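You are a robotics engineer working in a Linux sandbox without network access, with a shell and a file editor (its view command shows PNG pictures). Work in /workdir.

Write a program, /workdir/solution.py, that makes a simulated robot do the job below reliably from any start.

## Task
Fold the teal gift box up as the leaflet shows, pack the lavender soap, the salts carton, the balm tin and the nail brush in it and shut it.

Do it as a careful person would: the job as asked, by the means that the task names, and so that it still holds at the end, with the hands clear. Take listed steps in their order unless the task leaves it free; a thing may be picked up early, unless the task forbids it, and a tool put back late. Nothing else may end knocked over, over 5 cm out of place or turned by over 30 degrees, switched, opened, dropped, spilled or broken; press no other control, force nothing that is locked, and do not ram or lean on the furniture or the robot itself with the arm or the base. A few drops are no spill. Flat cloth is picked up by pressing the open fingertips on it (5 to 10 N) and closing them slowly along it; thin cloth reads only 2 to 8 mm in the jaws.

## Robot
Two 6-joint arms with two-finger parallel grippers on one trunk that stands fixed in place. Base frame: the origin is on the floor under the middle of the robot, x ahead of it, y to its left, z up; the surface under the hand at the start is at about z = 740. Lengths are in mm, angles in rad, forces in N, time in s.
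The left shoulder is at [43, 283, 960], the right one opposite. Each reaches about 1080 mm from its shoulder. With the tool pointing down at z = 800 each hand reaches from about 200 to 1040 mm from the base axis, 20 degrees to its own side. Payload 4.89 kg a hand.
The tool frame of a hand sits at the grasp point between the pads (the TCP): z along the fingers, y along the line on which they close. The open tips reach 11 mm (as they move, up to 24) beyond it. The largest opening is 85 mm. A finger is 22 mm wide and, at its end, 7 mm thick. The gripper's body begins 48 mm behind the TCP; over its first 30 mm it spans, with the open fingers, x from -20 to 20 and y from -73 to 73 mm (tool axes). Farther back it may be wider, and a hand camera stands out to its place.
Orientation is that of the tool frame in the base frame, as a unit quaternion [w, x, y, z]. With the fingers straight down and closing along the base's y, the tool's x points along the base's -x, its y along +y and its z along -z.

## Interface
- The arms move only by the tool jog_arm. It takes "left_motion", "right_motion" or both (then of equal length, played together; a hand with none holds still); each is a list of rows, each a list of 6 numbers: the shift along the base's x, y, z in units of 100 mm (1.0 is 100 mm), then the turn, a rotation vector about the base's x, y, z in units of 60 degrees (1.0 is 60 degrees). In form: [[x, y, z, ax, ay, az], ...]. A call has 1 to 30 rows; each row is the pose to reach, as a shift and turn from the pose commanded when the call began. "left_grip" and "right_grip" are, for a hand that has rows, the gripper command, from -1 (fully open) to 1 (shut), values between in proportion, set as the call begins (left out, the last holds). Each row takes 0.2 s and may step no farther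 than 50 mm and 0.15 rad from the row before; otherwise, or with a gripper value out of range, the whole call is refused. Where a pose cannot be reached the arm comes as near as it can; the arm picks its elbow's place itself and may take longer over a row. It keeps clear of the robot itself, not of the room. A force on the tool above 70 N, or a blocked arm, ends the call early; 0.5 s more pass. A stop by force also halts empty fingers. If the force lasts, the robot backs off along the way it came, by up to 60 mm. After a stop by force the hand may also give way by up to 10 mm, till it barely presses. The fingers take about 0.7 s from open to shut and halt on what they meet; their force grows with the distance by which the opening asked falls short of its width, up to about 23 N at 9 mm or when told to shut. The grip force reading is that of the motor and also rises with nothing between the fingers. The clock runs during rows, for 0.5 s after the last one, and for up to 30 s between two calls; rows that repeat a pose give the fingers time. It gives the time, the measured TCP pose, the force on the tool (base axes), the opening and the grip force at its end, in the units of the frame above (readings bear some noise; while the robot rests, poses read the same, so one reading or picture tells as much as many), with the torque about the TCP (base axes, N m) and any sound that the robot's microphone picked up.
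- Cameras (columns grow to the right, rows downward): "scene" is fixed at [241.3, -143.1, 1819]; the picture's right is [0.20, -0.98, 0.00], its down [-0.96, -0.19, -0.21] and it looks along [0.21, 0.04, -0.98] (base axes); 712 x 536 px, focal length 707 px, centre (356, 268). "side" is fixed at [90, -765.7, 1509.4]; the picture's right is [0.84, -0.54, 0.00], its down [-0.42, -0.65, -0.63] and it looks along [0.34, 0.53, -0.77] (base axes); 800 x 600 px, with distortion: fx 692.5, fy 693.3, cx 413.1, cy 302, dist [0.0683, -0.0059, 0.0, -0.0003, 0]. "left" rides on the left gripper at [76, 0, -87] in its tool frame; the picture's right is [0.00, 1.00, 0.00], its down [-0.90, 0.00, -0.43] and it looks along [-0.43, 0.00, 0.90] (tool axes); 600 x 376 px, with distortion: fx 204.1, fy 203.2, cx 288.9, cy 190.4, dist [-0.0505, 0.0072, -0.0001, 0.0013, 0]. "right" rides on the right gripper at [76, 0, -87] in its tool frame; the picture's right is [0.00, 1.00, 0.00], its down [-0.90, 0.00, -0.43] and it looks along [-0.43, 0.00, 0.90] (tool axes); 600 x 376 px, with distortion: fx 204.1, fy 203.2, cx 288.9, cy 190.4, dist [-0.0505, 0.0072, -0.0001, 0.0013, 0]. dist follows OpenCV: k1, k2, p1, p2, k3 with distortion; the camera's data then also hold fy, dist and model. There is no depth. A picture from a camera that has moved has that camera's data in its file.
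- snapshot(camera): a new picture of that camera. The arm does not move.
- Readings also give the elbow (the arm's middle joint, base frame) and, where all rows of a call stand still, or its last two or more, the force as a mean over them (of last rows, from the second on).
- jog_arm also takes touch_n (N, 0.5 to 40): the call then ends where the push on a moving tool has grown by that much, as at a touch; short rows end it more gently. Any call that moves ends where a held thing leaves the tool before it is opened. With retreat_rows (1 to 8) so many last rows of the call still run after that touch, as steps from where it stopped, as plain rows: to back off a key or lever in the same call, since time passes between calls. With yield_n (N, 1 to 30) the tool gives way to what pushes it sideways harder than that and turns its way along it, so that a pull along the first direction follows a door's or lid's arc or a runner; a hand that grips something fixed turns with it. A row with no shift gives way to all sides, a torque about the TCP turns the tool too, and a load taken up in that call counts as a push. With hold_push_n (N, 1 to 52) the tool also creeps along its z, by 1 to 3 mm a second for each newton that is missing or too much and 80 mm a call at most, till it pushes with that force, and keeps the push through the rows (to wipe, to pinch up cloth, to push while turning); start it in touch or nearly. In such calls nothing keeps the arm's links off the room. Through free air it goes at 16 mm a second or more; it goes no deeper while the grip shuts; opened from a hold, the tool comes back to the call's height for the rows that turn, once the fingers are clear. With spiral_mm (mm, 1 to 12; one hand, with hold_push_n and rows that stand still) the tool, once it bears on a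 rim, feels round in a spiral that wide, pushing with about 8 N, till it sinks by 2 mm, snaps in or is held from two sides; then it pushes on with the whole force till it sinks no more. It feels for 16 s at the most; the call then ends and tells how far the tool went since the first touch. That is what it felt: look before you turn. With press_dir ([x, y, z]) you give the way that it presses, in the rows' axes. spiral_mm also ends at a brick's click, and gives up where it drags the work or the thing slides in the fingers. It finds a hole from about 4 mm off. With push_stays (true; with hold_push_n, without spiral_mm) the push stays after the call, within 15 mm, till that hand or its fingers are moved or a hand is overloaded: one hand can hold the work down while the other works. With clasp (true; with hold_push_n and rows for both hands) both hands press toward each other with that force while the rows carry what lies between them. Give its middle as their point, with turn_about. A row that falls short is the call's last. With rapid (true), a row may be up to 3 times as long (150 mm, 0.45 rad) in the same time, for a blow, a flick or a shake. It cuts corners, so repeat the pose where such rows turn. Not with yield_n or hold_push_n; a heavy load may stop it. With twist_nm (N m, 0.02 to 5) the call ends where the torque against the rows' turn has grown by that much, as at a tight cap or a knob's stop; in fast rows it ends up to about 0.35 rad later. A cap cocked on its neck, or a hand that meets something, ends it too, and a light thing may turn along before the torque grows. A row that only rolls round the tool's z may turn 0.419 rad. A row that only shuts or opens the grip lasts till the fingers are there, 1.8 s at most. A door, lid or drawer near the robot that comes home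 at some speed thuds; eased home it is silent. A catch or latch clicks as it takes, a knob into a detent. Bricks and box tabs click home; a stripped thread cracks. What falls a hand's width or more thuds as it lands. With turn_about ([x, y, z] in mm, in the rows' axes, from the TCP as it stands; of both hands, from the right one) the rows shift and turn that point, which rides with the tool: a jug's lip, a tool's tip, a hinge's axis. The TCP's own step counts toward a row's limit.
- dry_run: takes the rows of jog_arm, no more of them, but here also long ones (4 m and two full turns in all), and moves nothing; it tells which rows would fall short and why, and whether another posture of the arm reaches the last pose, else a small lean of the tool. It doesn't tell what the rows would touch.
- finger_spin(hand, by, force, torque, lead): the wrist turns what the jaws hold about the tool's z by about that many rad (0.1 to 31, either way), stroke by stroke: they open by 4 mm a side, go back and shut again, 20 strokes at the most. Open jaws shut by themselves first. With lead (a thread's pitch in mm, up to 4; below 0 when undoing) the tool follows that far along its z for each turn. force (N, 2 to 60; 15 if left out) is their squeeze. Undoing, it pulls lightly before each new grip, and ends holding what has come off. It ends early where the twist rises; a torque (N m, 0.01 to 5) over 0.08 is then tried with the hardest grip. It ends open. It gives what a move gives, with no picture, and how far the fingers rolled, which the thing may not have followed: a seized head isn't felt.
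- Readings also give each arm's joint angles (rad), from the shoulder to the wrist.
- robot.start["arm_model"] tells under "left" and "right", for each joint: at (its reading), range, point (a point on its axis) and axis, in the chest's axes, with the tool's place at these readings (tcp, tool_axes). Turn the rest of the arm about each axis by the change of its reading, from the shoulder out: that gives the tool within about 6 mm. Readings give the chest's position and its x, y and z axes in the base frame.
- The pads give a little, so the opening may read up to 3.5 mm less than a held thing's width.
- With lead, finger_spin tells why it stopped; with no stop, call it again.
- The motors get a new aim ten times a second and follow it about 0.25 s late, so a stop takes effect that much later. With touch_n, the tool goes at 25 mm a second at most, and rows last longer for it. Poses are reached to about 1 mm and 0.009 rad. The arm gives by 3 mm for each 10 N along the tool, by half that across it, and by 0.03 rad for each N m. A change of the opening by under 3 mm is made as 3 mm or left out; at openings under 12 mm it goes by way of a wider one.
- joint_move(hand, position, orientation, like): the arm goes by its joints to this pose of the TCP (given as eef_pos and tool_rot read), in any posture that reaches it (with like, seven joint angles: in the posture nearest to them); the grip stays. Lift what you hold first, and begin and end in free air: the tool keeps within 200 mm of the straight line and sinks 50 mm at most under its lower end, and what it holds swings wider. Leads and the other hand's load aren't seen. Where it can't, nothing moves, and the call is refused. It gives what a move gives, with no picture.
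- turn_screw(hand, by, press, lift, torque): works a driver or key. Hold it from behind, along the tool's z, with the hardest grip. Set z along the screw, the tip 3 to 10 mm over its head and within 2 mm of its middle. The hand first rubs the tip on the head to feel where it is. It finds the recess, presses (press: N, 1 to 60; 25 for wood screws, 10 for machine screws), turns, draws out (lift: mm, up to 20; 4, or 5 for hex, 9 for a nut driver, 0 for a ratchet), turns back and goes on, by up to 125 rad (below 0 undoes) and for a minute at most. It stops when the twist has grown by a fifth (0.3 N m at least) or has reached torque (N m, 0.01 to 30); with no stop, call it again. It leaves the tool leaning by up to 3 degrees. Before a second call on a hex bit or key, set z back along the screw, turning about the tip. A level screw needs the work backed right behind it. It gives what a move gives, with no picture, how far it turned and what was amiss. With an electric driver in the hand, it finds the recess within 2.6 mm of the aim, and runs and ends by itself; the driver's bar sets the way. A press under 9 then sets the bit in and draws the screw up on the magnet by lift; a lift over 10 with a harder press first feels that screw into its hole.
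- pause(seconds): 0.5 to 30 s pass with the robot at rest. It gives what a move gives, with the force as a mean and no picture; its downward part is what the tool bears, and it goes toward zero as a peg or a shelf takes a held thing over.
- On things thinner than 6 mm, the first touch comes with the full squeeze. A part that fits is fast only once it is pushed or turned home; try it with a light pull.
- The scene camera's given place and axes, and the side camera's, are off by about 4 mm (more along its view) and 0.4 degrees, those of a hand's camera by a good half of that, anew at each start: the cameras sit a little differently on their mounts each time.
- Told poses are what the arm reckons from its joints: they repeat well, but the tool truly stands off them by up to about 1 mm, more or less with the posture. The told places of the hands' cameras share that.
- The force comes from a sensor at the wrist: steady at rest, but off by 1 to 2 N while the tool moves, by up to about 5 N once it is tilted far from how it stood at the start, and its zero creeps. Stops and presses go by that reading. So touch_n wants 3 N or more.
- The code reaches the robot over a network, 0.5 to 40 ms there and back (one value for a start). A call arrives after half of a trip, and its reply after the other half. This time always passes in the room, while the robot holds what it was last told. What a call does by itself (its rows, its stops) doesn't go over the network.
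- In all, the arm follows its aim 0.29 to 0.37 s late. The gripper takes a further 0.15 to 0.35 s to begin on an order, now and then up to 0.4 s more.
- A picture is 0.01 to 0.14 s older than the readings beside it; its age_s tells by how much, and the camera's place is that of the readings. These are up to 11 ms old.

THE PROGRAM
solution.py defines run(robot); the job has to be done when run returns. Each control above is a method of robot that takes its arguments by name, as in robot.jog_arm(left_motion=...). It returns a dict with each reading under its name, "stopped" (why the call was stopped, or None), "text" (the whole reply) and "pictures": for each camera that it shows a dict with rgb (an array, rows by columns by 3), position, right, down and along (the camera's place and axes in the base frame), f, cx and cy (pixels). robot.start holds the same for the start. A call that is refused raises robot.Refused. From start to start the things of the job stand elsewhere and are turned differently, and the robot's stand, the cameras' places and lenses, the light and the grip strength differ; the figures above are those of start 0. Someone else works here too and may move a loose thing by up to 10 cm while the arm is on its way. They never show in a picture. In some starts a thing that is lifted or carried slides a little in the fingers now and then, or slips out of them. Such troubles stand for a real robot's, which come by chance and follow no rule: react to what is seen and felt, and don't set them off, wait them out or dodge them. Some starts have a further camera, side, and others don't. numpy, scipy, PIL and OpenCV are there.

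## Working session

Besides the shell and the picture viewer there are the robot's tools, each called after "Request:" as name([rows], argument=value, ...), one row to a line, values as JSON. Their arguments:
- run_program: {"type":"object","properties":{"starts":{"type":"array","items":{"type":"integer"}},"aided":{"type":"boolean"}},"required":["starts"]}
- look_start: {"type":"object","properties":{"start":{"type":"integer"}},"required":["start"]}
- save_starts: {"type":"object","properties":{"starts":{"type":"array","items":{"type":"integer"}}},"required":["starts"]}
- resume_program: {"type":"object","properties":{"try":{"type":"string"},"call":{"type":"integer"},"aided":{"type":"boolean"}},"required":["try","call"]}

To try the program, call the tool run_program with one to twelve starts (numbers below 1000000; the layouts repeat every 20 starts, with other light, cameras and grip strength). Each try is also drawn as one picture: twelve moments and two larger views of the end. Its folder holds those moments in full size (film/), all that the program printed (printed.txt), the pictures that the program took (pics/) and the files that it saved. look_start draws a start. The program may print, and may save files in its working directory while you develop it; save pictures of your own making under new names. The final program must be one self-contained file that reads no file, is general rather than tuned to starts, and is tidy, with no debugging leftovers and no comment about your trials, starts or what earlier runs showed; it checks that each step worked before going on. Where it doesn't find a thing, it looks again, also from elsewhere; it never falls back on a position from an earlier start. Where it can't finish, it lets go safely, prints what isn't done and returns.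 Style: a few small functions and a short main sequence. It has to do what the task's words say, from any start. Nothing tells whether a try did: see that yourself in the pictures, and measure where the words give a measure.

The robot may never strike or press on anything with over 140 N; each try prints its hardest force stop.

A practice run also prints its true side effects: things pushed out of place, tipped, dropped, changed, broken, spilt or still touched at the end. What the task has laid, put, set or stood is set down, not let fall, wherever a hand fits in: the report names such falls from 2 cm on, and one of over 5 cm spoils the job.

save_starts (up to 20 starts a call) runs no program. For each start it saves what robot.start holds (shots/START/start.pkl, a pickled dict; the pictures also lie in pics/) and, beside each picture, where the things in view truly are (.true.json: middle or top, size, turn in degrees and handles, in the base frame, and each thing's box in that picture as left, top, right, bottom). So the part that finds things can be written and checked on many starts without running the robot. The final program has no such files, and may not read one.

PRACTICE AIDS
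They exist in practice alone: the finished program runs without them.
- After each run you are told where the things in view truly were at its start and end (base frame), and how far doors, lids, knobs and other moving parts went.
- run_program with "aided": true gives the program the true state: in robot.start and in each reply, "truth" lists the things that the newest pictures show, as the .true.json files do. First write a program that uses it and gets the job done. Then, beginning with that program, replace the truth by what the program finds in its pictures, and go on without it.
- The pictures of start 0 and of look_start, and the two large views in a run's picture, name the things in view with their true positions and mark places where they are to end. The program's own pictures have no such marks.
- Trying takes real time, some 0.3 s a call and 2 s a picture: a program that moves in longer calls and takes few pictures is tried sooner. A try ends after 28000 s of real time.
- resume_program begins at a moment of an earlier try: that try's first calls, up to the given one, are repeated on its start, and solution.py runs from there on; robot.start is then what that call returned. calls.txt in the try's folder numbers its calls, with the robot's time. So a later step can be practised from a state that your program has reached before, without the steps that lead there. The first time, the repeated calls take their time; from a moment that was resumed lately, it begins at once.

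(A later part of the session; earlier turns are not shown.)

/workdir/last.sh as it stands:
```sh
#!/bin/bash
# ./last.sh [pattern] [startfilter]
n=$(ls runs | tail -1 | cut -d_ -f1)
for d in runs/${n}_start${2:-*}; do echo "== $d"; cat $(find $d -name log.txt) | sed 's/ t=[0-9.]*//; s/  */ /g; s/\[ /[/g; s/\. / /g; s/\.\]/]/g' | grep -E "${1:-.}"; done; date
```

Request:
run_program(starts=[0,12,10,7], aided=true)

```text
start 0: the program ran to its end; ended at 253 s after 114 calls; force stops 0; side effects: none; picture: runs/017_start0/film.png
truly, at the start (base frame, mm): teal gift box middle [458.0, -221.0, 741.0], turned 164.0 degrees; lavender soap middle [563.0, 76.0, 750.0], turned 14.0 degrees; teal gift box inside top [458.0, -222.0, 743.0], turned 164.0 degrees; salts carton middle [561.0, 228.0, 750.0], turned -148.0 degrees; balm tin middle [410.0, 77.0, 749.0], turned 114.0 degrees; nail brush middle [436.0, 153.0, 750.0], turned -154.0 degrees; gift box leaflet middle [756.0, 49.0, 873.0], turned -86.0 degrees; boat leaflet middle [751.0, -440.0, 873.0], turned 90.0 degrees; teal gift box left side middle [561.0, -250.0, 741.0], turned to -0.0 degrees (shut 90.0, open 0.0); teal gift box left back ear middle [531.0, -353.0, 741.0], turned to 0.0 degrees (shut 90.0, open 0.0); teal gift box left front ear middle [591.0, -147.0, 741.0], turned to -0.0 degrees (shut 90.0, open 0.0); teal gift box back wall middle [428.0, -324.0, 741.0], turned to -0.0 degrees (shut 90.0, open 0.0); teal gift box left lid wing middle [492.0, -452.0, 741.0], turned to 0.0 degrees (shut 90.0, open 0.0); teal gift box inner wall middle [504.0, -62.0, 741.0], turned to -0.0 degrees (shut 90.0, open 0.0); teal gift box front wall middle [488.0, -117.0, 741.0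], turned to -0.0 degrees (shut 90.0, open 0.0); teal gift box wall top middle [496.0, -90.0, 741.0], turned to -0.0 degrees (shut 90.0, open 0.0)
truly, at the end (base frame, mm): teal gift box middle [464.0, -214.0, 742.0], turned 177.0 degrees; lavender soap middle [563.0, 76.0, 750.0], turned 14.0 degrees; teal gift box inside top [464.0, -215.0, 743.0], turned 177.0 degrees; salts carton middle [561.0, 228.0, 750.0], turned -148.0 degrees; balm tin middle [410.0, 77.0, 749.0], turned 114.0 degrees; nail brush middle [436.0, 153.0, 750.0], turned -154.0 degrees; teal gift box inner wall middle [469.0, -123.0, 803.0], turned to 37.3 degrees (shut 90.0, open 0.0); teal gift box wall top middle [470.0, -102.0, 785.0], turned to 55.2 degrees (shut 90.0, open 0.0); teal gift box right front ear middle [416.0, -133.0, 767.0], turned to 89.9 degrees (shut 90.0, open 0.0); teal gift box front wall middle [469.0, -116.0, 762.0], turned to 51.9 degrees (shut 90.0, open 0.0); teal gift box left front ear middle [520.0, -138.0, 767.0], turned to 89.9 degrees (shut 90.0, open 0.0); teal gift box right back ear middle [407.0, -289.0, 767.0], turned to 89.8 degrees (shut 90.0, open 0.0); teal gift box left back ear middle [513.0, -295.0, 767.0], turned to 89.1 degrees (shut 90.0, open 0.0); teal gift box right side middle [383.0, -209.0, 767.0], turned to 90.1 degrees (shut 90.0, open 0.0); teal gift box left side middle [545.0, -218.0, 767.0], turned to 90.1 degrees (shut 90.0, open 0.0); teal gift box back wall middle [458.0, -321.0, 741.0], turned to -0.0 degrees (shut 90.0, open 0.0)
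truly, parts that move: teal gift box left side turns from 90 (shut) to 0 (open) degrees: -0 at the start, -0 to 155.2 on the way, 90.1 at the end; teal gift box left back ear turns from 90 (shut) to 0 (open) degrees: 0 at the start, -59.8 to 153 on the way, 89.1 at the end; teal gift box left front ear turns from 90 (shut) to 0 (open) degrees: -0 at the start, -59.8 to 154 on the way, 89.9 at the end; teal gift box back wall turns from 90 (shut) to 0 (open) degrees: -0 at the start, -1.7 to 0.2 on the way, -0 at the end; teal gift box left lid wing turns from 90 (shut) to 0 (open) degrees: 0 at the start, 0 to 0.1 on the way, 0.1 at the end; teal gift box inner wall turns from 90 (shut) to 0 (open) degrees: -0 at the start, -1.4 to 67.7 on the way, 37.3 at the end; teal gift box front wall turns from 90 (shut) to 0 (open) degrees: -0 at the start, -0 to 90.5 on the way, 51.9 at the end; teal gift box wall top turns from 90 (shut) to 0 (open) degrees: -0 at the start, -0.1 to 98 on the way, 55.2 at the end

start 12: the program ran to its end; ended at 547 s after 245 calls; force stops 0; side effects: none; picture: runs/017_start12/film.png
truly, at the start (base frame, mm): teal gift box middle [332.0, -205.0, 741.0], turned 175.0 degrees; lavender soap middle [485.0, 184.0, 750.0], turned -102.0 degrees; teal gift box inside top [332.0, -206.0, 743.0], turned 175.0 degrees; salts carton middle [384.0, 204.0, 750.0], turned 163.0 degrees; balm tin middle [277.0, 190.0, 749.0], turned 50.0 degrees; nail brush middle [439.0, 45.0, 750.0], turned 36.0 degrees; boat leaflet middle [651.0, -440.0, 873.0], turned 90.0 degrees; teal gift box left side middle [439.0, -214.0, 741.0], turned to -0.0 degrees (shut 90.0, open 0.0); gift box leaflet middle [656.0, 26.0, 873.0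], turned -90.0 degrees; teal gift box left back ear middle [430.0, -320.0, 741.0], turned to 0.0 degrees (shut 90.0, open 0.0); teal gift box left front ear middle [447.0, -106.0, 741.0], turned to -0.0 degrees (shut 90.0, open 0.0); boat hull middle [855.0, -220.0, 764.0], turned 90.0 degrees; teal gift box left lid wing middle [411.0, -424.0, 741.0], turned to 0.0 degrees (shut 90.0, open 0.0); teal gift box back wall middle [323.0, -312.0, 741.0], turned to -0.0 degrees (shut 90.0, open 0.0); boat funnel middle [905.0, 115.0, 762.0], turned 90.0 degrees; teal gift box front wall middle [341.0, -98.0, 741.0], turned to -0.0 degrees (shut 90.0, open 0.0)
truly, at the end (base frame, mm): teal gift box middle [381.0, -102.0, 741.0], turned 179.0 degrees; lavender soap middle [409.0, -87.0, 753.0], turned -91.0 degrees; teal gift box inside top [381.0, -104.0, 743.0], turned 179.0 degrees; salts carton middle [345.0, -79.0, 753.0], turned 179.0 degrees; balm tin middle [410.0, -146.0, 753.0], turned -40.0 degrees; nail brush middle [346.0, -137.0, 753.0], turned -1.0 degrees; teal gift box lid flap middle [379.0, -157.0, 919.0], turned to 100.9 degrees (shut 90.0, open 0.0); teal gift box wall top middle [382.0, -24.0, 793.0], turned to 81.6 degrees (shut 90.0, open 0.0); teal gift box right front ear middle [330.0, -22.0, 767.0], turned to 89.6 degrees (shut 90.0, open 0.0); teal gift box inner wall middle [382.0, -27.0, 768.0], turned to 97.5 degrees (shut 90.0, open 0.0); teal gift box front wall middle [382.0, -20.0, 767.0], turned to 89.5 degrees (shut 90.0, open 0.0); teal gift box left lid wing middle [455.0, -178.0, 853.0], turned to 92.3 degrees (shut 90.0, open 0.0); teal gift box lid middle [378.0, -196.0, 855.0], turned to 54.9 degrees (shut 90.0, open 0.0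); teal gift box left front ear middle [435.0, -25.0, 767.0], turned to 89.6 degrees (shut 90.0, open 0.0); teal gift box right lid wing middle [302.0, -175.0, 853.0], turned to 91.0 degrees (shut 90.0, open 0.0); teal gift box right side middle [299.0, -100.0, 767.0], turned to 89.4 degrees (shut 90.0, open 0.0)
truly, parts that move: teal gift box left side turns from 90 (shut) to 0 (open) degrees: -0 at the start, -0 to 154.5 on the way, 89.9 at the end; teal gift box left back ear turns from 90 (shut) to 0 (open) degrees: 0 at the start, -57.6 to 154.1 on the way, 89.7 at the end; teal gift box left front ear turns from 90 (shut) to 0 (open) degrees: -0 at the start, -57.6 to 153.8 on the way, 89.6 at the end; teal gift box left lid wing turns from 90 (shut) to 0 (open) degrees: 0 at the start, 0 to 157.9 on the way, 92.3 at the end; teal gift box back wall turns from 90 (shut) to 0 (open) degrees: -0 at the start, -1.3 to 37.5 on the way, 37.5 at the end; teal gift box front wall turns from 90 (shut) to 0 (open) degrees: -0 at the start, -0 to 90.5 on the way, 89.5 at the end; teal gift box inner wall turns from 90 (shut) to 0 (open) degrees: -0 at the start, -1.8 to 109 on the way, 97.5 at the end; teal gift box wall top turns from 90 (shut) to 0 (open) degrees: -0 at the start, -0.1 to 98.2 on the way, 81.6 at the end

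start 10: the program ran to its end; ended at 281 s after 119 calls; force stops 0; side effects: none; picture: runs/017_start10/film.png
truly, at the start (base frame, mm): teal gift box middle [382.0, -195.0, 741.0], turned 165.0 degrees; lavender soap middle [353.0, 91.0, 750.0], turned 167.0 degrees; teal gift box inside top [381.0, -197.0, 743.0], turned 165.0 degrees; salts carton middle [252.0, 95.0, 750.0], turned -26.0 degrees; balm tin middle [469.0, 108.0, 749.0], turned 48.0 degrees; nail brush middle [320.0, 213.0, 750.0], turned -22.0 degrees; boat leaflet middle [651.0, -440.0, 873.0], turned 90.0 degrees; teal gift box left back ear middle [458.0, -325.0, 741.0], turned to 0.0 degrees (shut 90.0, open 0.0); teal gift box left side middle [485.0, -222.0, 741.0], turned to -0.0 degrees (shut 90.0, open 0.0); gift box leaflet middle [648.0, 68.0, 873.0], turned -90.0 degrees; teal gift box left lid wing middle [421.0, -425.0, 741.0], turned to 0.0 degrees (shut 90.0, open 0.0); teal gift box back wall middle [354.0, -299.0, 741.0], turned to -0.0 degrees (shut 90.0, open 0.0); teal gift box left front ear middle [513.0, -118.0, 741.0], turned to -0.0 degrees (shut 90.0, open 0.0); teal gift box lid middle [328.0, -397.0, 741.0], turned to 0.0 degrees (shut 90.0, open 0.0); teal gift box front wall middle [409.0, -91.0, 741.0], turned to -0.0 degrees (shut 90.0, open 0.0); teal gift box wall top middle [416.0, -63.0, 741.0], turned to -0.0 degrees (shut 90.0, open 0.0)
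truly, at the end (base frame, mm): teal gift box middle [406.0, -196.0, 742.0], turned 179.0 degrees; lavender soap middle [353.0, 91.0, 750.0], turned 167.0 degrees; teal gift box inside top [406.0, -198.0, 743.0], turned 179.0 degrees; salts carton middle [252.0, 95.0, 750.0], turned -26.0 degrees; balm tin middle [469.0, 108.0, 749.0], turned 48.0 degrees; nail brush middle [320.0, 213.0, 750.0], turned -22.0 degrees; teal gift box right back ear middle [351.0, -274.0, 767.0], turned to 89.9 degrees (shut 90.0, open 0.0); teal gift box left back ear middle [458.0, -276.0, 767.0], turned to 89.6 degrees (shut 90.0, open 0.0); teal gift box right side middle [324.0, -195.0, 767.0], turned to 89.2 degrees (shut 90.0, open 0.0); teal gift box back wall middle [404.0, -304.0, 742.0], turned to 0.0 degrees (shut 90.0, open 0.0); teal gift box left side middle [488.0, -198.0, 767.0], turned to 89.5 degrees (shut 90.0, open 0.0); teal gift box right front ear middle [355.0, -117.0, 767.0], turned to 89.8 degrees (shut 90.0, open 0.0); teal gift box left front ear middle [460.0, -119.0, 767.0], turned to 89.8 degrees (shut 90.0, open 0.0); teal gift box inner wall middle [409.0, -32.0, 748.0], turned to 0.6 degrees (shut 90.0, open 0.0); teal gift box wall top middle [408.0, -60.0, 744.0], turned to 7.8 degrees (shut 90.0, open 0.0); teal gift box front wall middle [408.0, -89.0, 742.0], turned to 1.6 degrees (shut 90.0, open 0.0)
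truly, parts that move: teal gift box left back ear turns from 90 (shut) to 0 (open) degrees: 0 at the start, -57.8 to 153.4 on the way, 89.6 at the end; teal gift box left side turns from 90 (shut) to 0 (open) degrees: -0 at the start, -0 to 154.6 on the way, 89.5 at the end; teal gift box left lid wing turns from 90 (shut) to 0 (open) degrees: 0 at the start, 0 to 0.1 on the way, 0.1 at the end; teal gift box back wall turns from 90 (shut) to 0 (open) degrees: -0 at the start, -1.5 to 0.4 on the way, 0 at the end; teal gift box left front ear turns from 90 (shut) to 0 (open) degrees: -0 at the start, -57.8 to 154 on the way, 89.8 at the end; teal gift box lid turns from 90 (shut) to 0 (open) degrees: 0 at the start, 0 to 1.3 on the way, -0 at the end; teal gift box front wall turns from 90 (shut) to 0 (open) degrees: -0 at the start, -0 to 16.3 on the way, 1.6 at the end; teal gift box wall top turns from 90 (shut) to 0 (open) degrees: -0 at the start, -0.1 to 23.6 on the way, 7.8 at the end

start 7: the program ran to its end; ended at 273 s after 120 calls; force stops 0; side effects: none; picture: runs/017_start7/film.png
truly, at the start (base frame, mm): teal gift box middle [413.0, -136.0, 741.0], turned 160.0 degrees; lavender soap middle [539.0, 167.0, 750.0], turned -66.0 degrees; teal gift box inside top [413.0, -137.0, 743.0], turned 160.0 degrees; salts carton middle [402.0, 297.0, 750.0], turned 46.0 degrees; balm tin middle [336.0, 150.0, 749.0], turned 70.0 degrees; nail brush middle [322.0, 352.0, 750.0], turned 101.0 degrees; teal gift box left front ear middle [550.0, -71.0, 741.0], turned to -0.0 degrees (shut 90.0, open 0.0); gift box leaflet middle [705.0, 125.0, 873.0], turned -92.0 degrees; teal gift box left side middle [514.0, -172.0, 741.0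], turned to -0.0 degrees (shut 90.0, open 0.0); teal gift box wall top middle [459.0, -8.0, 741.0], turned to -0.0 degrees (shut 90.0, open 0.0); teal gift box front wall middle [449.0, -35.0, 741.0], turned to -0.0 degrees (shut 90.0, open 0.0); teal gift box inner wall middle [469.0, 19.0, 741.0], turned to -0.0 degrees (shut 90.0, open 0.0); boat leaflet middle [701.0, -340.0, 873.0], turned 90.0 degrees; teal gift box left back ear middle [478.0, -272.0, 741.0], turned to 0.0 degrees (shut 90.0, open 0.0); teal gift box right front ear middle [349.0, 2.0, 741.0], turned to -0.0 degrees (shut 90.0, open 0.0); teal gift box back wall middle [377.0, -237.0, 741.0], turned to -0.0 degrees (shut 90.0, open 0.0)
truly, at the end (base frame, mm): teal gift box middle [435.0, -137.0, 742.0], turned 179.0 degrees; lavender soap middle [539.0, 167.0, 750.0], turned -66.0 degrees; teal gift box inside top [435.0, -138.0, 743.0], turned 179.0 degrees; salts carton middle [402.0, 297.0, 750.0], turned 46.0 degrees; balm tin middle [336.0, 150.0, 749.0], turned 70.0 degrees; nail brush middle [322.0, 352.0, 750.0], turned 101.0 degrees; teal gift box right back ear middle [381.0, -214.0, 767.0], turned to 89.9 degrees (shut 90.0, open 0.0); teal gift box left back ear middle [487.0, -216.0, 768.0], turned to 89.6 degrees (shut 90.0, open 0.0); teal gift box right side middle [354.0, -135.0, 767.0], turned to 89.9 degrees (shut 90.0, open 0.0); teal gift box back wall middle [433.0, -244.0, 741.0], turned to -0.0 degrees (shut 90.0, open 0.0); teal gift box left side middle [517.0, -138.0, 767.0], turned to 87.9 degrees (shut 90.0, open 0.0); teal gift box right front ear middle [384.0, -57.0, 767.0], turned to 89.9 degrees (shut 90.0, open 0.0); teal gift box left front ear middle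 [490.0, -59.0, 768.0], turned to 89.7 degrees (shut 90.0, open 0.0); teal gift box inner wall middle [438.0, 28.0, 747.0], turned to 0.6 degrees (shut 90.0, open 0.0); teal gift box wall top middle [438.0, 0.0, 742.0], turned to 8.0 degrees (shut 90.0, open 0.0); teal gift box front wall middle [437.0, -29.0, 742.0], turned to 0.4 degrees (shut 90.0, open 0.0)
truly, parts that move: teal gift box left front ear turns from 90 (shut) to 0 (open) degrees: -0 at the start, -46.8 to 153.8 on the way, 89.7 at the end; teal gift box left side turns from 90 (shut) to 0 (open) degrees: -0 at the start, -0 to 151.5 on the way, 87.9 at the end; teal gift box wall top turns from 90 (shut) to 0 (open) degrees: -0 at the start, -0.1 to 24.5 on the way, 8 at the end; teal gift box front wall turns from 90 (shut) to 0 (open) degrees: -0 at the start, -0 to 8.8 on the way, 0.4 at the end; teal gift box inner wall turns from 90 (shut) to 0 (open) degrees: -0 at the start, -1.4 to 14.5 on the way, 0.6 at the end; teal gift box left back ear turns from 90 (shut) to 0 (open) degrees: 0 at the start, -46.7 to 153.8 on the way, 89.6 at the end; teal gift box right front ear turns from 90 (shut) to 0 (open) degrees: -0 at the start, -60 to 154.1 on the way, 89.9 at the end; teal gift box back wall turns from 90 (shut) to 0 (open) degrees: -0 at the start, -2 to -0 on the way, -0 at the end
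```

```bash
cd /workdir; for s in 0 12 10 7; do ./last.sh 'TROUBLE|stopped|reach|heard|FRONT|BACK|SHUT' $s | cut -c1-170; done
```

```text
== runs/017_start0
 #101 ['stopped in row 2 (left hand): the held thing left the tool; the commanded pose is now the measured one'] [-0.1, -2.0, 2.7] [-1.8, 0.1, 5.4]
[FRONT] #112 l:0,78,89 F-1,-1,0 box(1,7,0) iw=37 top=55 fw=52 rfe=90 lfe=90 rbe=90 lbe=89 rs=90 ls=90
TROUBLE front no click
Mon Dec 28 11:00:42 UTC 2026
== runs/017_start12
 #119 ['heard: click, click'] [-1.4, -0.1, 3.0] [-2.0, -1.5, 33.5]
[FRONT] #122 l:-0,77,90 F0,0,0 top=81 iw=98 fw=90 rbe=90 lbe=90 lfe=90 rfe=90 rs=90 ls=90
[BACK] #196 r:75,-299,240 F0,1,0 top=82 rfe=90 rs=89 iw=98 fw=90 lfe=90 rbe=90 ls=90 flap=101 lbe=90
[SHUT] #241 r:10,47,190 F-1,1,-1 l:-30,88,150 F1,0,0 flap=101 top=82 rfe=90 iw=98 fw=90 llw=92 lid=55 lfe=90 rlw=91 rs=89
[SHUT] #245 flap=101 top=82 rfe=90 iw=98 fw=90 llw=92 lid=55 lfe=90 rlw=91 rs=89
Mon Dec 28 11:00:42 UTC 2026
== runs/017_start10
TROUBLE front front
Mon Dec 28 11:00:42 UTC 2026
== runs/017_start7
TROUBLE front front
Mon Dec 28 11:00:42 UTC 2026
```

```bash
cd /workdir && ./last.sh . 12 | tail -60
```

```text
[preload 5.7] #155 r:11,-339,-1 F-3,-18,7
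[prised] #156 r:11,-334,20 F-2,-19,6 flap=29
[rest] #157 r:10,-346,12 F0,0,0 flap=10
[46] #159 r:11,-328,22 F0,-9,5 flap=46
[over] #160 r:11,-264,6 F-1,3,10 flap=172
[dwelt] #161 r:11,-264,6 F-1,3,10
[FOLDED] #162 r:10,-321,80 F-1,0,0 rlw=91 flap=101 rbe=90 lbe=90 rs=90 ls=90 iw=98
[held] #167 l:0,-164,5 F-6,-1,40
[preload 6.3] #171 r:131,-226,-1 F19,0,2
[prised] #172 r:126,-225,20 F16,-1,3 llw=29
[rest] #173 r:138,-225,12 F0,0,0 llw=10
[46] #175 r:121,-225,23 F12,1,4 llw=41
[over] #176 r:58,-225,15 F-1,1,4 llw=157
[dwelt] #177 r:58,-225,15 F-1,1,4
[FOLDED] #178 r:113,-225,80 F-1,1,-1 llw=92 rbe=90 lbe=90 rlw=91 flap=101 rs=90 ls=90
[held] #184 l:-34,25,6 F-1,2,24
[wing] #186 r:75,-221,22 F-1,0,-1 w3 llw=95
[back30] #187 r:74,-193,89 F-2,-1,-3 w4 l:-34,25,6 F-1,2,25 lid=4
[back60] #188 r:74,-135,133 F0,-3,0 w4 l:-34,25,6 F-1,2,24 box(0,0,0) tilt1 llw=93
[back90] #189 r:74,-62,143 F2,-3,3 w4 l:-34,25,6 F-1,2,24 box(0,0,0) tilt1 lid=2
[eased] #191 r:74,-134,134 F2,-2,3 w4
[opened] #192 r:75,-134,134 F1,0,0 w20 lid=-0
[off] #193 r:74,-95,156 F0,0,0 w20 bw=38
[risen] #195 r:75,-95,246 F1,0,0 w20
[BACK] #196 r:75,-299,240 F0,1,0 top=82 rfe=90 rs=89 iw=98 fw=90 lfe=90 rbe=90 ls=90 flap=101 lbe=90
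[took lavender soap] #198 l:100,288,8 F0,-1,0 w44
[set] #200 l:28,16,11 F1,-1,-1 w44
[left] #202 l:28,16,110 F1,0,-1 w50
 lavender soap [27.7 16.5 13 ] -91.0 0
[took salts carton] #204 l:-2,306,7 F1,-1,0 w39
[set] #206 l:-35,22,11 F1,0,0 w39
[left] #208 l:-36,22,110 F0,0,0 w46
 salts carton [-35.4 22.4 13 ] 179.0 0
[took balm tin] #210 l:-108,291,8 F1,0,0 w41
[set] #212 l:30,-44,11 F0,-1,0 w41
[left] #214 l:30,-45,110 F1,0,0 w48
 balm tin [29.8 -43.5 13 ] -40.0 0
[took nail brush] #216 l:56,149,7 F0,0,0 w30
[set] #218 l:-33,-35,10 F0,0,0 w30
[left] #220 l:-33,-35,110 F0,0,0 w36
 nail brush [-33.4 -34.6 13 ] -1.0 0
[held] #224 l:-30,87,50 F-1,2,12
[bw50] #226 r:10,-216,136 F-1,0,-1 l:-30,87,50 F-1,2,12
[bw70] #227 r:10,-154,171 F-1,0,-1 l:-29,87,50 F-1,2,12 lid=3
[bw90] #228 r:10,-93,179 F-1,0,0 l:-29,87,50 F0,2,12 lid=6
[lid20] #229 r:9,-47,177 F-1,0,-1 l:-29,87,50 F-1,2,12 lid=19
[lid45] #230 r:10,5,148 F0,0,0 l:-29,87,50 F-1,2,12 lid=44
[lid65] #231 r:10,34,110 F-1,1,0 l:-29,87,50 F0,2,12 lid=64
[lid72] #232 r:10,40,95 F-1,1,0 l:-29,87,50 F-1,2,12 lid=70
[lid78] #233 r:10,43,83 F-1,1,0 l:-29,87,50 F-1,2,12 lid=77
[lid84] #234 r:10,46,71 F-1,1,0 l:-29,87,50 F-1,2,12 lid=82
[lid90] #235 r:10,47,59 F-1,1,1 l:-29,87,50 F0,2,11 lid=88
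[pressed] #236 r:10,47,56 F-1,1,1 l:-29,87,50 F0,2,12 lid=90
[pressed] #237 r:10,47,53 F-1,0,1 l:-29,87,50 F-1,1,12
[dwelt] #238 r:9,47,52 F-1,1,0 l:-29,87,50 F0,1,12 lid=92
[left up] #239 r:9,47,52 F-1,0,0 l:-30,88,150 F1,0,0
[eased] #240 r:10,46,66 F-1,1,0 lid=87
[SHUT] #241 r:10,47,190 F-1,1,-1 l:-30,88,150 F1,0,0 flap=101 top=82 rfe=90 iw=98 fw=90 llw=92 lid=55 lfe=90 rlw=91 rs=89
[SHUT] #245 flap=101 top=82 rfe=90 iw=98 fw=90 llw=92 lid=55 lfe=90 rlw=91 rs=89
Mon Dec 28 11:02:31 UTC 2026
```

```bash
cd /workdir && cat dev/core.py dev/dbg.py
```

```text
import re

import cv2
import numpy as np
from scipy.spatial.transform import Rotation

TABLE = 740.0
HANDS = ("left", "right")


class Trouble(Exception):
    """A step could not be done."""


def turn(x, y, z):
    return Rotation.from_rotvec(np.radians([x, y, z]))


def reach(opening):
    """How far the fingertips stand beyond the TCP at this opening."""
    return np.sqrt(57.15 ** 2 - (opening / 2 - 4.9) ** 2) - 32.3


def tcp_of(pose):
    """pose: fingertips' x, y, z; the camera's side (deg); the hand's lean to +x and +y (deg); the opening."""
    x, y, z, side, lean_x, lean_y, opening = pose
    rot = turn(-lean_y, lean_x, 0) * turn(0, 0, side - 180) * turn(0, 180, 0)
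    return np.array([x, y, z]) - rot.apply([0, 0, reach(opening)]), rot


class Frame:
    """A place on the table, with a heading in degrees."""

    def __init__(self, x=0.0, y=0.0, yaw=0.0):
        self.origin, self.yaw, self.rot = np.array([x, y, TABLE]), yaw, turn(0, 0, yaw)

    def out(self, points):
        return self.origin + self.rot.apply(points)

    def into(self, points):
        return self.rot.inv().apply(np.asarray(points) - self.origin)

    def pose(self, x, y, z, side, lean_x=0, lean_y=0, opening=0):
        lean = self.rot.apply([lean_x, lean_y, 0])
        return np.array([*self.out([x, y, z]), side + self.yaw, lean[0], lean[1], opening])


class Arms:
    """Moves the hands through lists of poses and keeps the last readings."""

    def __init__(self, robot):
        self.robot, self.reading = robot, robot.start
        self.aim, self.pose, self.clicks, self.carrying = {}, {}, 0, False
        for hand in HANDS:
            self.resync(hand, 180, self.reading[hand + "_width"])

    def tcp(self, hand):
        w, x, y, z = self.reading[hand + "_tool_rot"]
        return np.array(self.reading[hand + "_eef_pos"], float), Rotation.from_quat([x, y, z, w])

    def tip(self, hand):
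        at, rot = self.tcp(hand)
        return at + rot.apply([0, 0, reach(self.reading[hand + "_width"])])

    def force(self, hand):
        return np.array(self.reading[hand + "_wrist_force"], float)

    def resync(self, hand, side, opening):
        """Takes the measured pose as the commanded one."""
        at, rot = self.aim[hand] = self.tcp(hand)
        up = -rot.apply([0, 0, 1])
        lean = np.degrees(up[:2] / np.sinc(np.arccos(min(up[2], 1)) / np.pi))
        camera = (turn(-lean[1], lean[0], 0).inv() * rot).apply([1, 0, 0])
        side += (np.degrees(np.arctan2(camera[1], camera[0])) - side + 180) % 360 - 180
        self.pose[hand] = np.array([*(at - up * reach(opening)), side, *lean, opening])

    def rows(self, paths, step):
        """Cuts the paths of one or both hands into rows of equal number."""
        rows = {hand: [self.pose[hand]] for hand in paths}
        for i in range(max(map(len, paths.values()))):
            legs = {hand: (rows[hand][-1], path[min(i, len(path) - 1)]) for hand, path in paths.items()}
            count = max(max(np.linalg.norm((b - a)[:3]) / step, np.linalg.norm((b - a)[3:6]) / 7.8, 1)
                        for a, b in legs.values())
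            for hand, (a, b) in legs.items():
                rows[hand] += list(np.linspace(a, b, int(np.ceil(count)) + 1)[1:])
        return {hand: r[1:] for hand, r in rows.items()}

    def go(self, step=40, grip=None, touch=None, **paths):
        """Moves along the given poses, `step` mm a row. Returns True if a touch ended the move."""
        rows = self.rows({hand: np.atleast_2d(path) for hand, path in paths.items()}, step)
        for first in range(0, len(next(iter(rows.values()))), 30):
            call = {"touch_n": touch} if touch else {}
            for hand in rows:
                at, rot = self.aim[hand]
                part = rows[hand][first:first + 30]
                tcps = [tcp_of(pose) for pose in part]
                call[hand + "_motion"] = [[*((p - at) / 100), *((r * rot.inv()).as_rotvec() * 3 / np.pi)] for p, r in tcps]
                call[hand + "_grip"] = max(-1.0, 1 - 2 * rows[hand][-1][6] / 85) if grip is None else grip
                self.aim[hand], self.pose[hand] = tcps[-1], part[-1]
            self.take(self.robot.jog_arm(**call))
            stop = self.reading["stopped"] or ("out of reach" if "out of reach" in self.reading["text"] else None)
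            if stop:
                for hand in rows:
                    self.resync(hand, self.pose[hand][3], self.pose[hand][6])
                if "as much as was asked" in stop:
                    return True
                if "left the tool" not in stop or self.carrying:
                    raise Trouble("the arm was stopped: " + stop)
                done = first + int(re.search(r"row (\d+)", stop).group(1)) - 1
                return self.go(step, grip, touch, **{hand: rows[hand][done:] for hand in rows})
        return False

    def take(self, reading):
        self.reading = reading
        self.clicks += sum(line.count("click") for line in reading["text"].split("\n") if line.startswith("heard"))

    def shifted(self, hand, shift):
        """The hand's commanded pose, shifted along the base's axes."""
        return self.pose[hand] + np.r_[shift, 0, 0, 0, 0]

    def look(self, camera):
        return self.robot.snapshot(camera=camera)["pictures"][camera]
import time
np.set_printoptions(precision=1, suppress=True, linewidth=200)
LOG=open('log.txt','a')
def log(*a):
    LOG.write(' '.join(map(str,a))+'\n'); LOG.flush()
TRUTH={}; FRESH=[]; SHOWN={}
class Spy:
    def __init__(s,robot):
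        s._r=robot; s.start=robot.start; s.n=0; s.note(robot.start)
    def note(s,rep):
        for t in rep.get('truth') or []: TRUTH[t['name']]=t
        FRESH[:]=[t['name'] for t in rep.get('truth') or []]
        ex=[l[:200] for l in rep.get('text','').split('\n') if not l.startswith(('left_','right_','left joints','right joints','chest','clock','stops so','taken'))]
        if ex and s.n: log('   #%d'%s.n,ex,rep.get('left_wrist_force'),rep.get('right_wrist_force'))
        return rep
    def __getattr__(s,name):
        def call(**kw):
            s.n+=1
            return s.note(getattr(s._r,name)(**kw))
        return call
def true_box():
    t=TRUTH['teal gift box']; return Frame(t['centre'][0],t['centre'][1],(t['yaw'])%360-180)
def short(n): return {'back wall':'bw','front wall':'fw','wall top':'top','inner wall':'iw','lid':'lid','lid flap':'flap'}.get(n[14:]) or ''.join(w[0] for w in n.split()[3:])
def angles(): return {short(n):TRUTH[n]['now'] for n in FRESH if 'now' in TRUTH[n]}
def show(arms,box,tag,*hands):
    o=f"[{tag}] #{arms.robot.n} t={arms.reading['clock']}"
    for h in hands:
        o+=f" {h[0]}:%.0f,%.0f,%.0f F%.0f,%.0f,%.0f"%(*box.into(arms.tip(h))+0.01,*box.rot.inv().apply(arms.force(h)).round()+0)
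        if arms.reading[h+'_width']>0.5: o+=f" w{arms.reading[h+'_width']:.0f}"
    if 'teal gift box' in TRUTH:
        t=TRUTH['teal gift box']
        d=box.into(t['centre'])[:2]; a=t['yaw']%360-180-box.yaw
        if np.abs(d).max()>1.5 or abs(a)>1.2 or t['tilt']: o+=f" box({d[0]:.0f},{d[1]:.0f},{a:.0f})"+(f" tilt{t['tilt']:.0f}" if t['tilt'] else '')
    for k,v in angles().items():
        if abs(v-SHOWN.get(k,0))>=1.5 or (tag.isupper() and abs(v)>=1.5): o+=f" {k}={v:.0f}"; SHOWN[k]=v
    log(o)
def mock_box(f):
    if 'MOCK' in globals(): MOCK.T['teal gift box'].update(centre=[*f.origin[:2],741],yaw=f.yaw+180); TRUTH['teal gift box']=MOCK.T['teal gift box']
EDGES={(458, -221): 305, (392, -102): 205, (494, -26): 355, (439, -42): 305, (447, -225): 255, (526, -197): 355, (344, -129): 205, (413, -136): 255, (434, -106): 305, (461, 11): 255, (382, -195): 205, (395, -162): 255, (332, -205): 205, (391, -23): 205, (404, -120): 255, (346, -56): 205, (378, -41): 255, (351, -148): 205, (526, -126): 355, (406, -95): 255}
def true_edge(box): return EDGES[min(EDGES,key=lambda k:np.hypot(*(box.origin[:2]-k)))]
```

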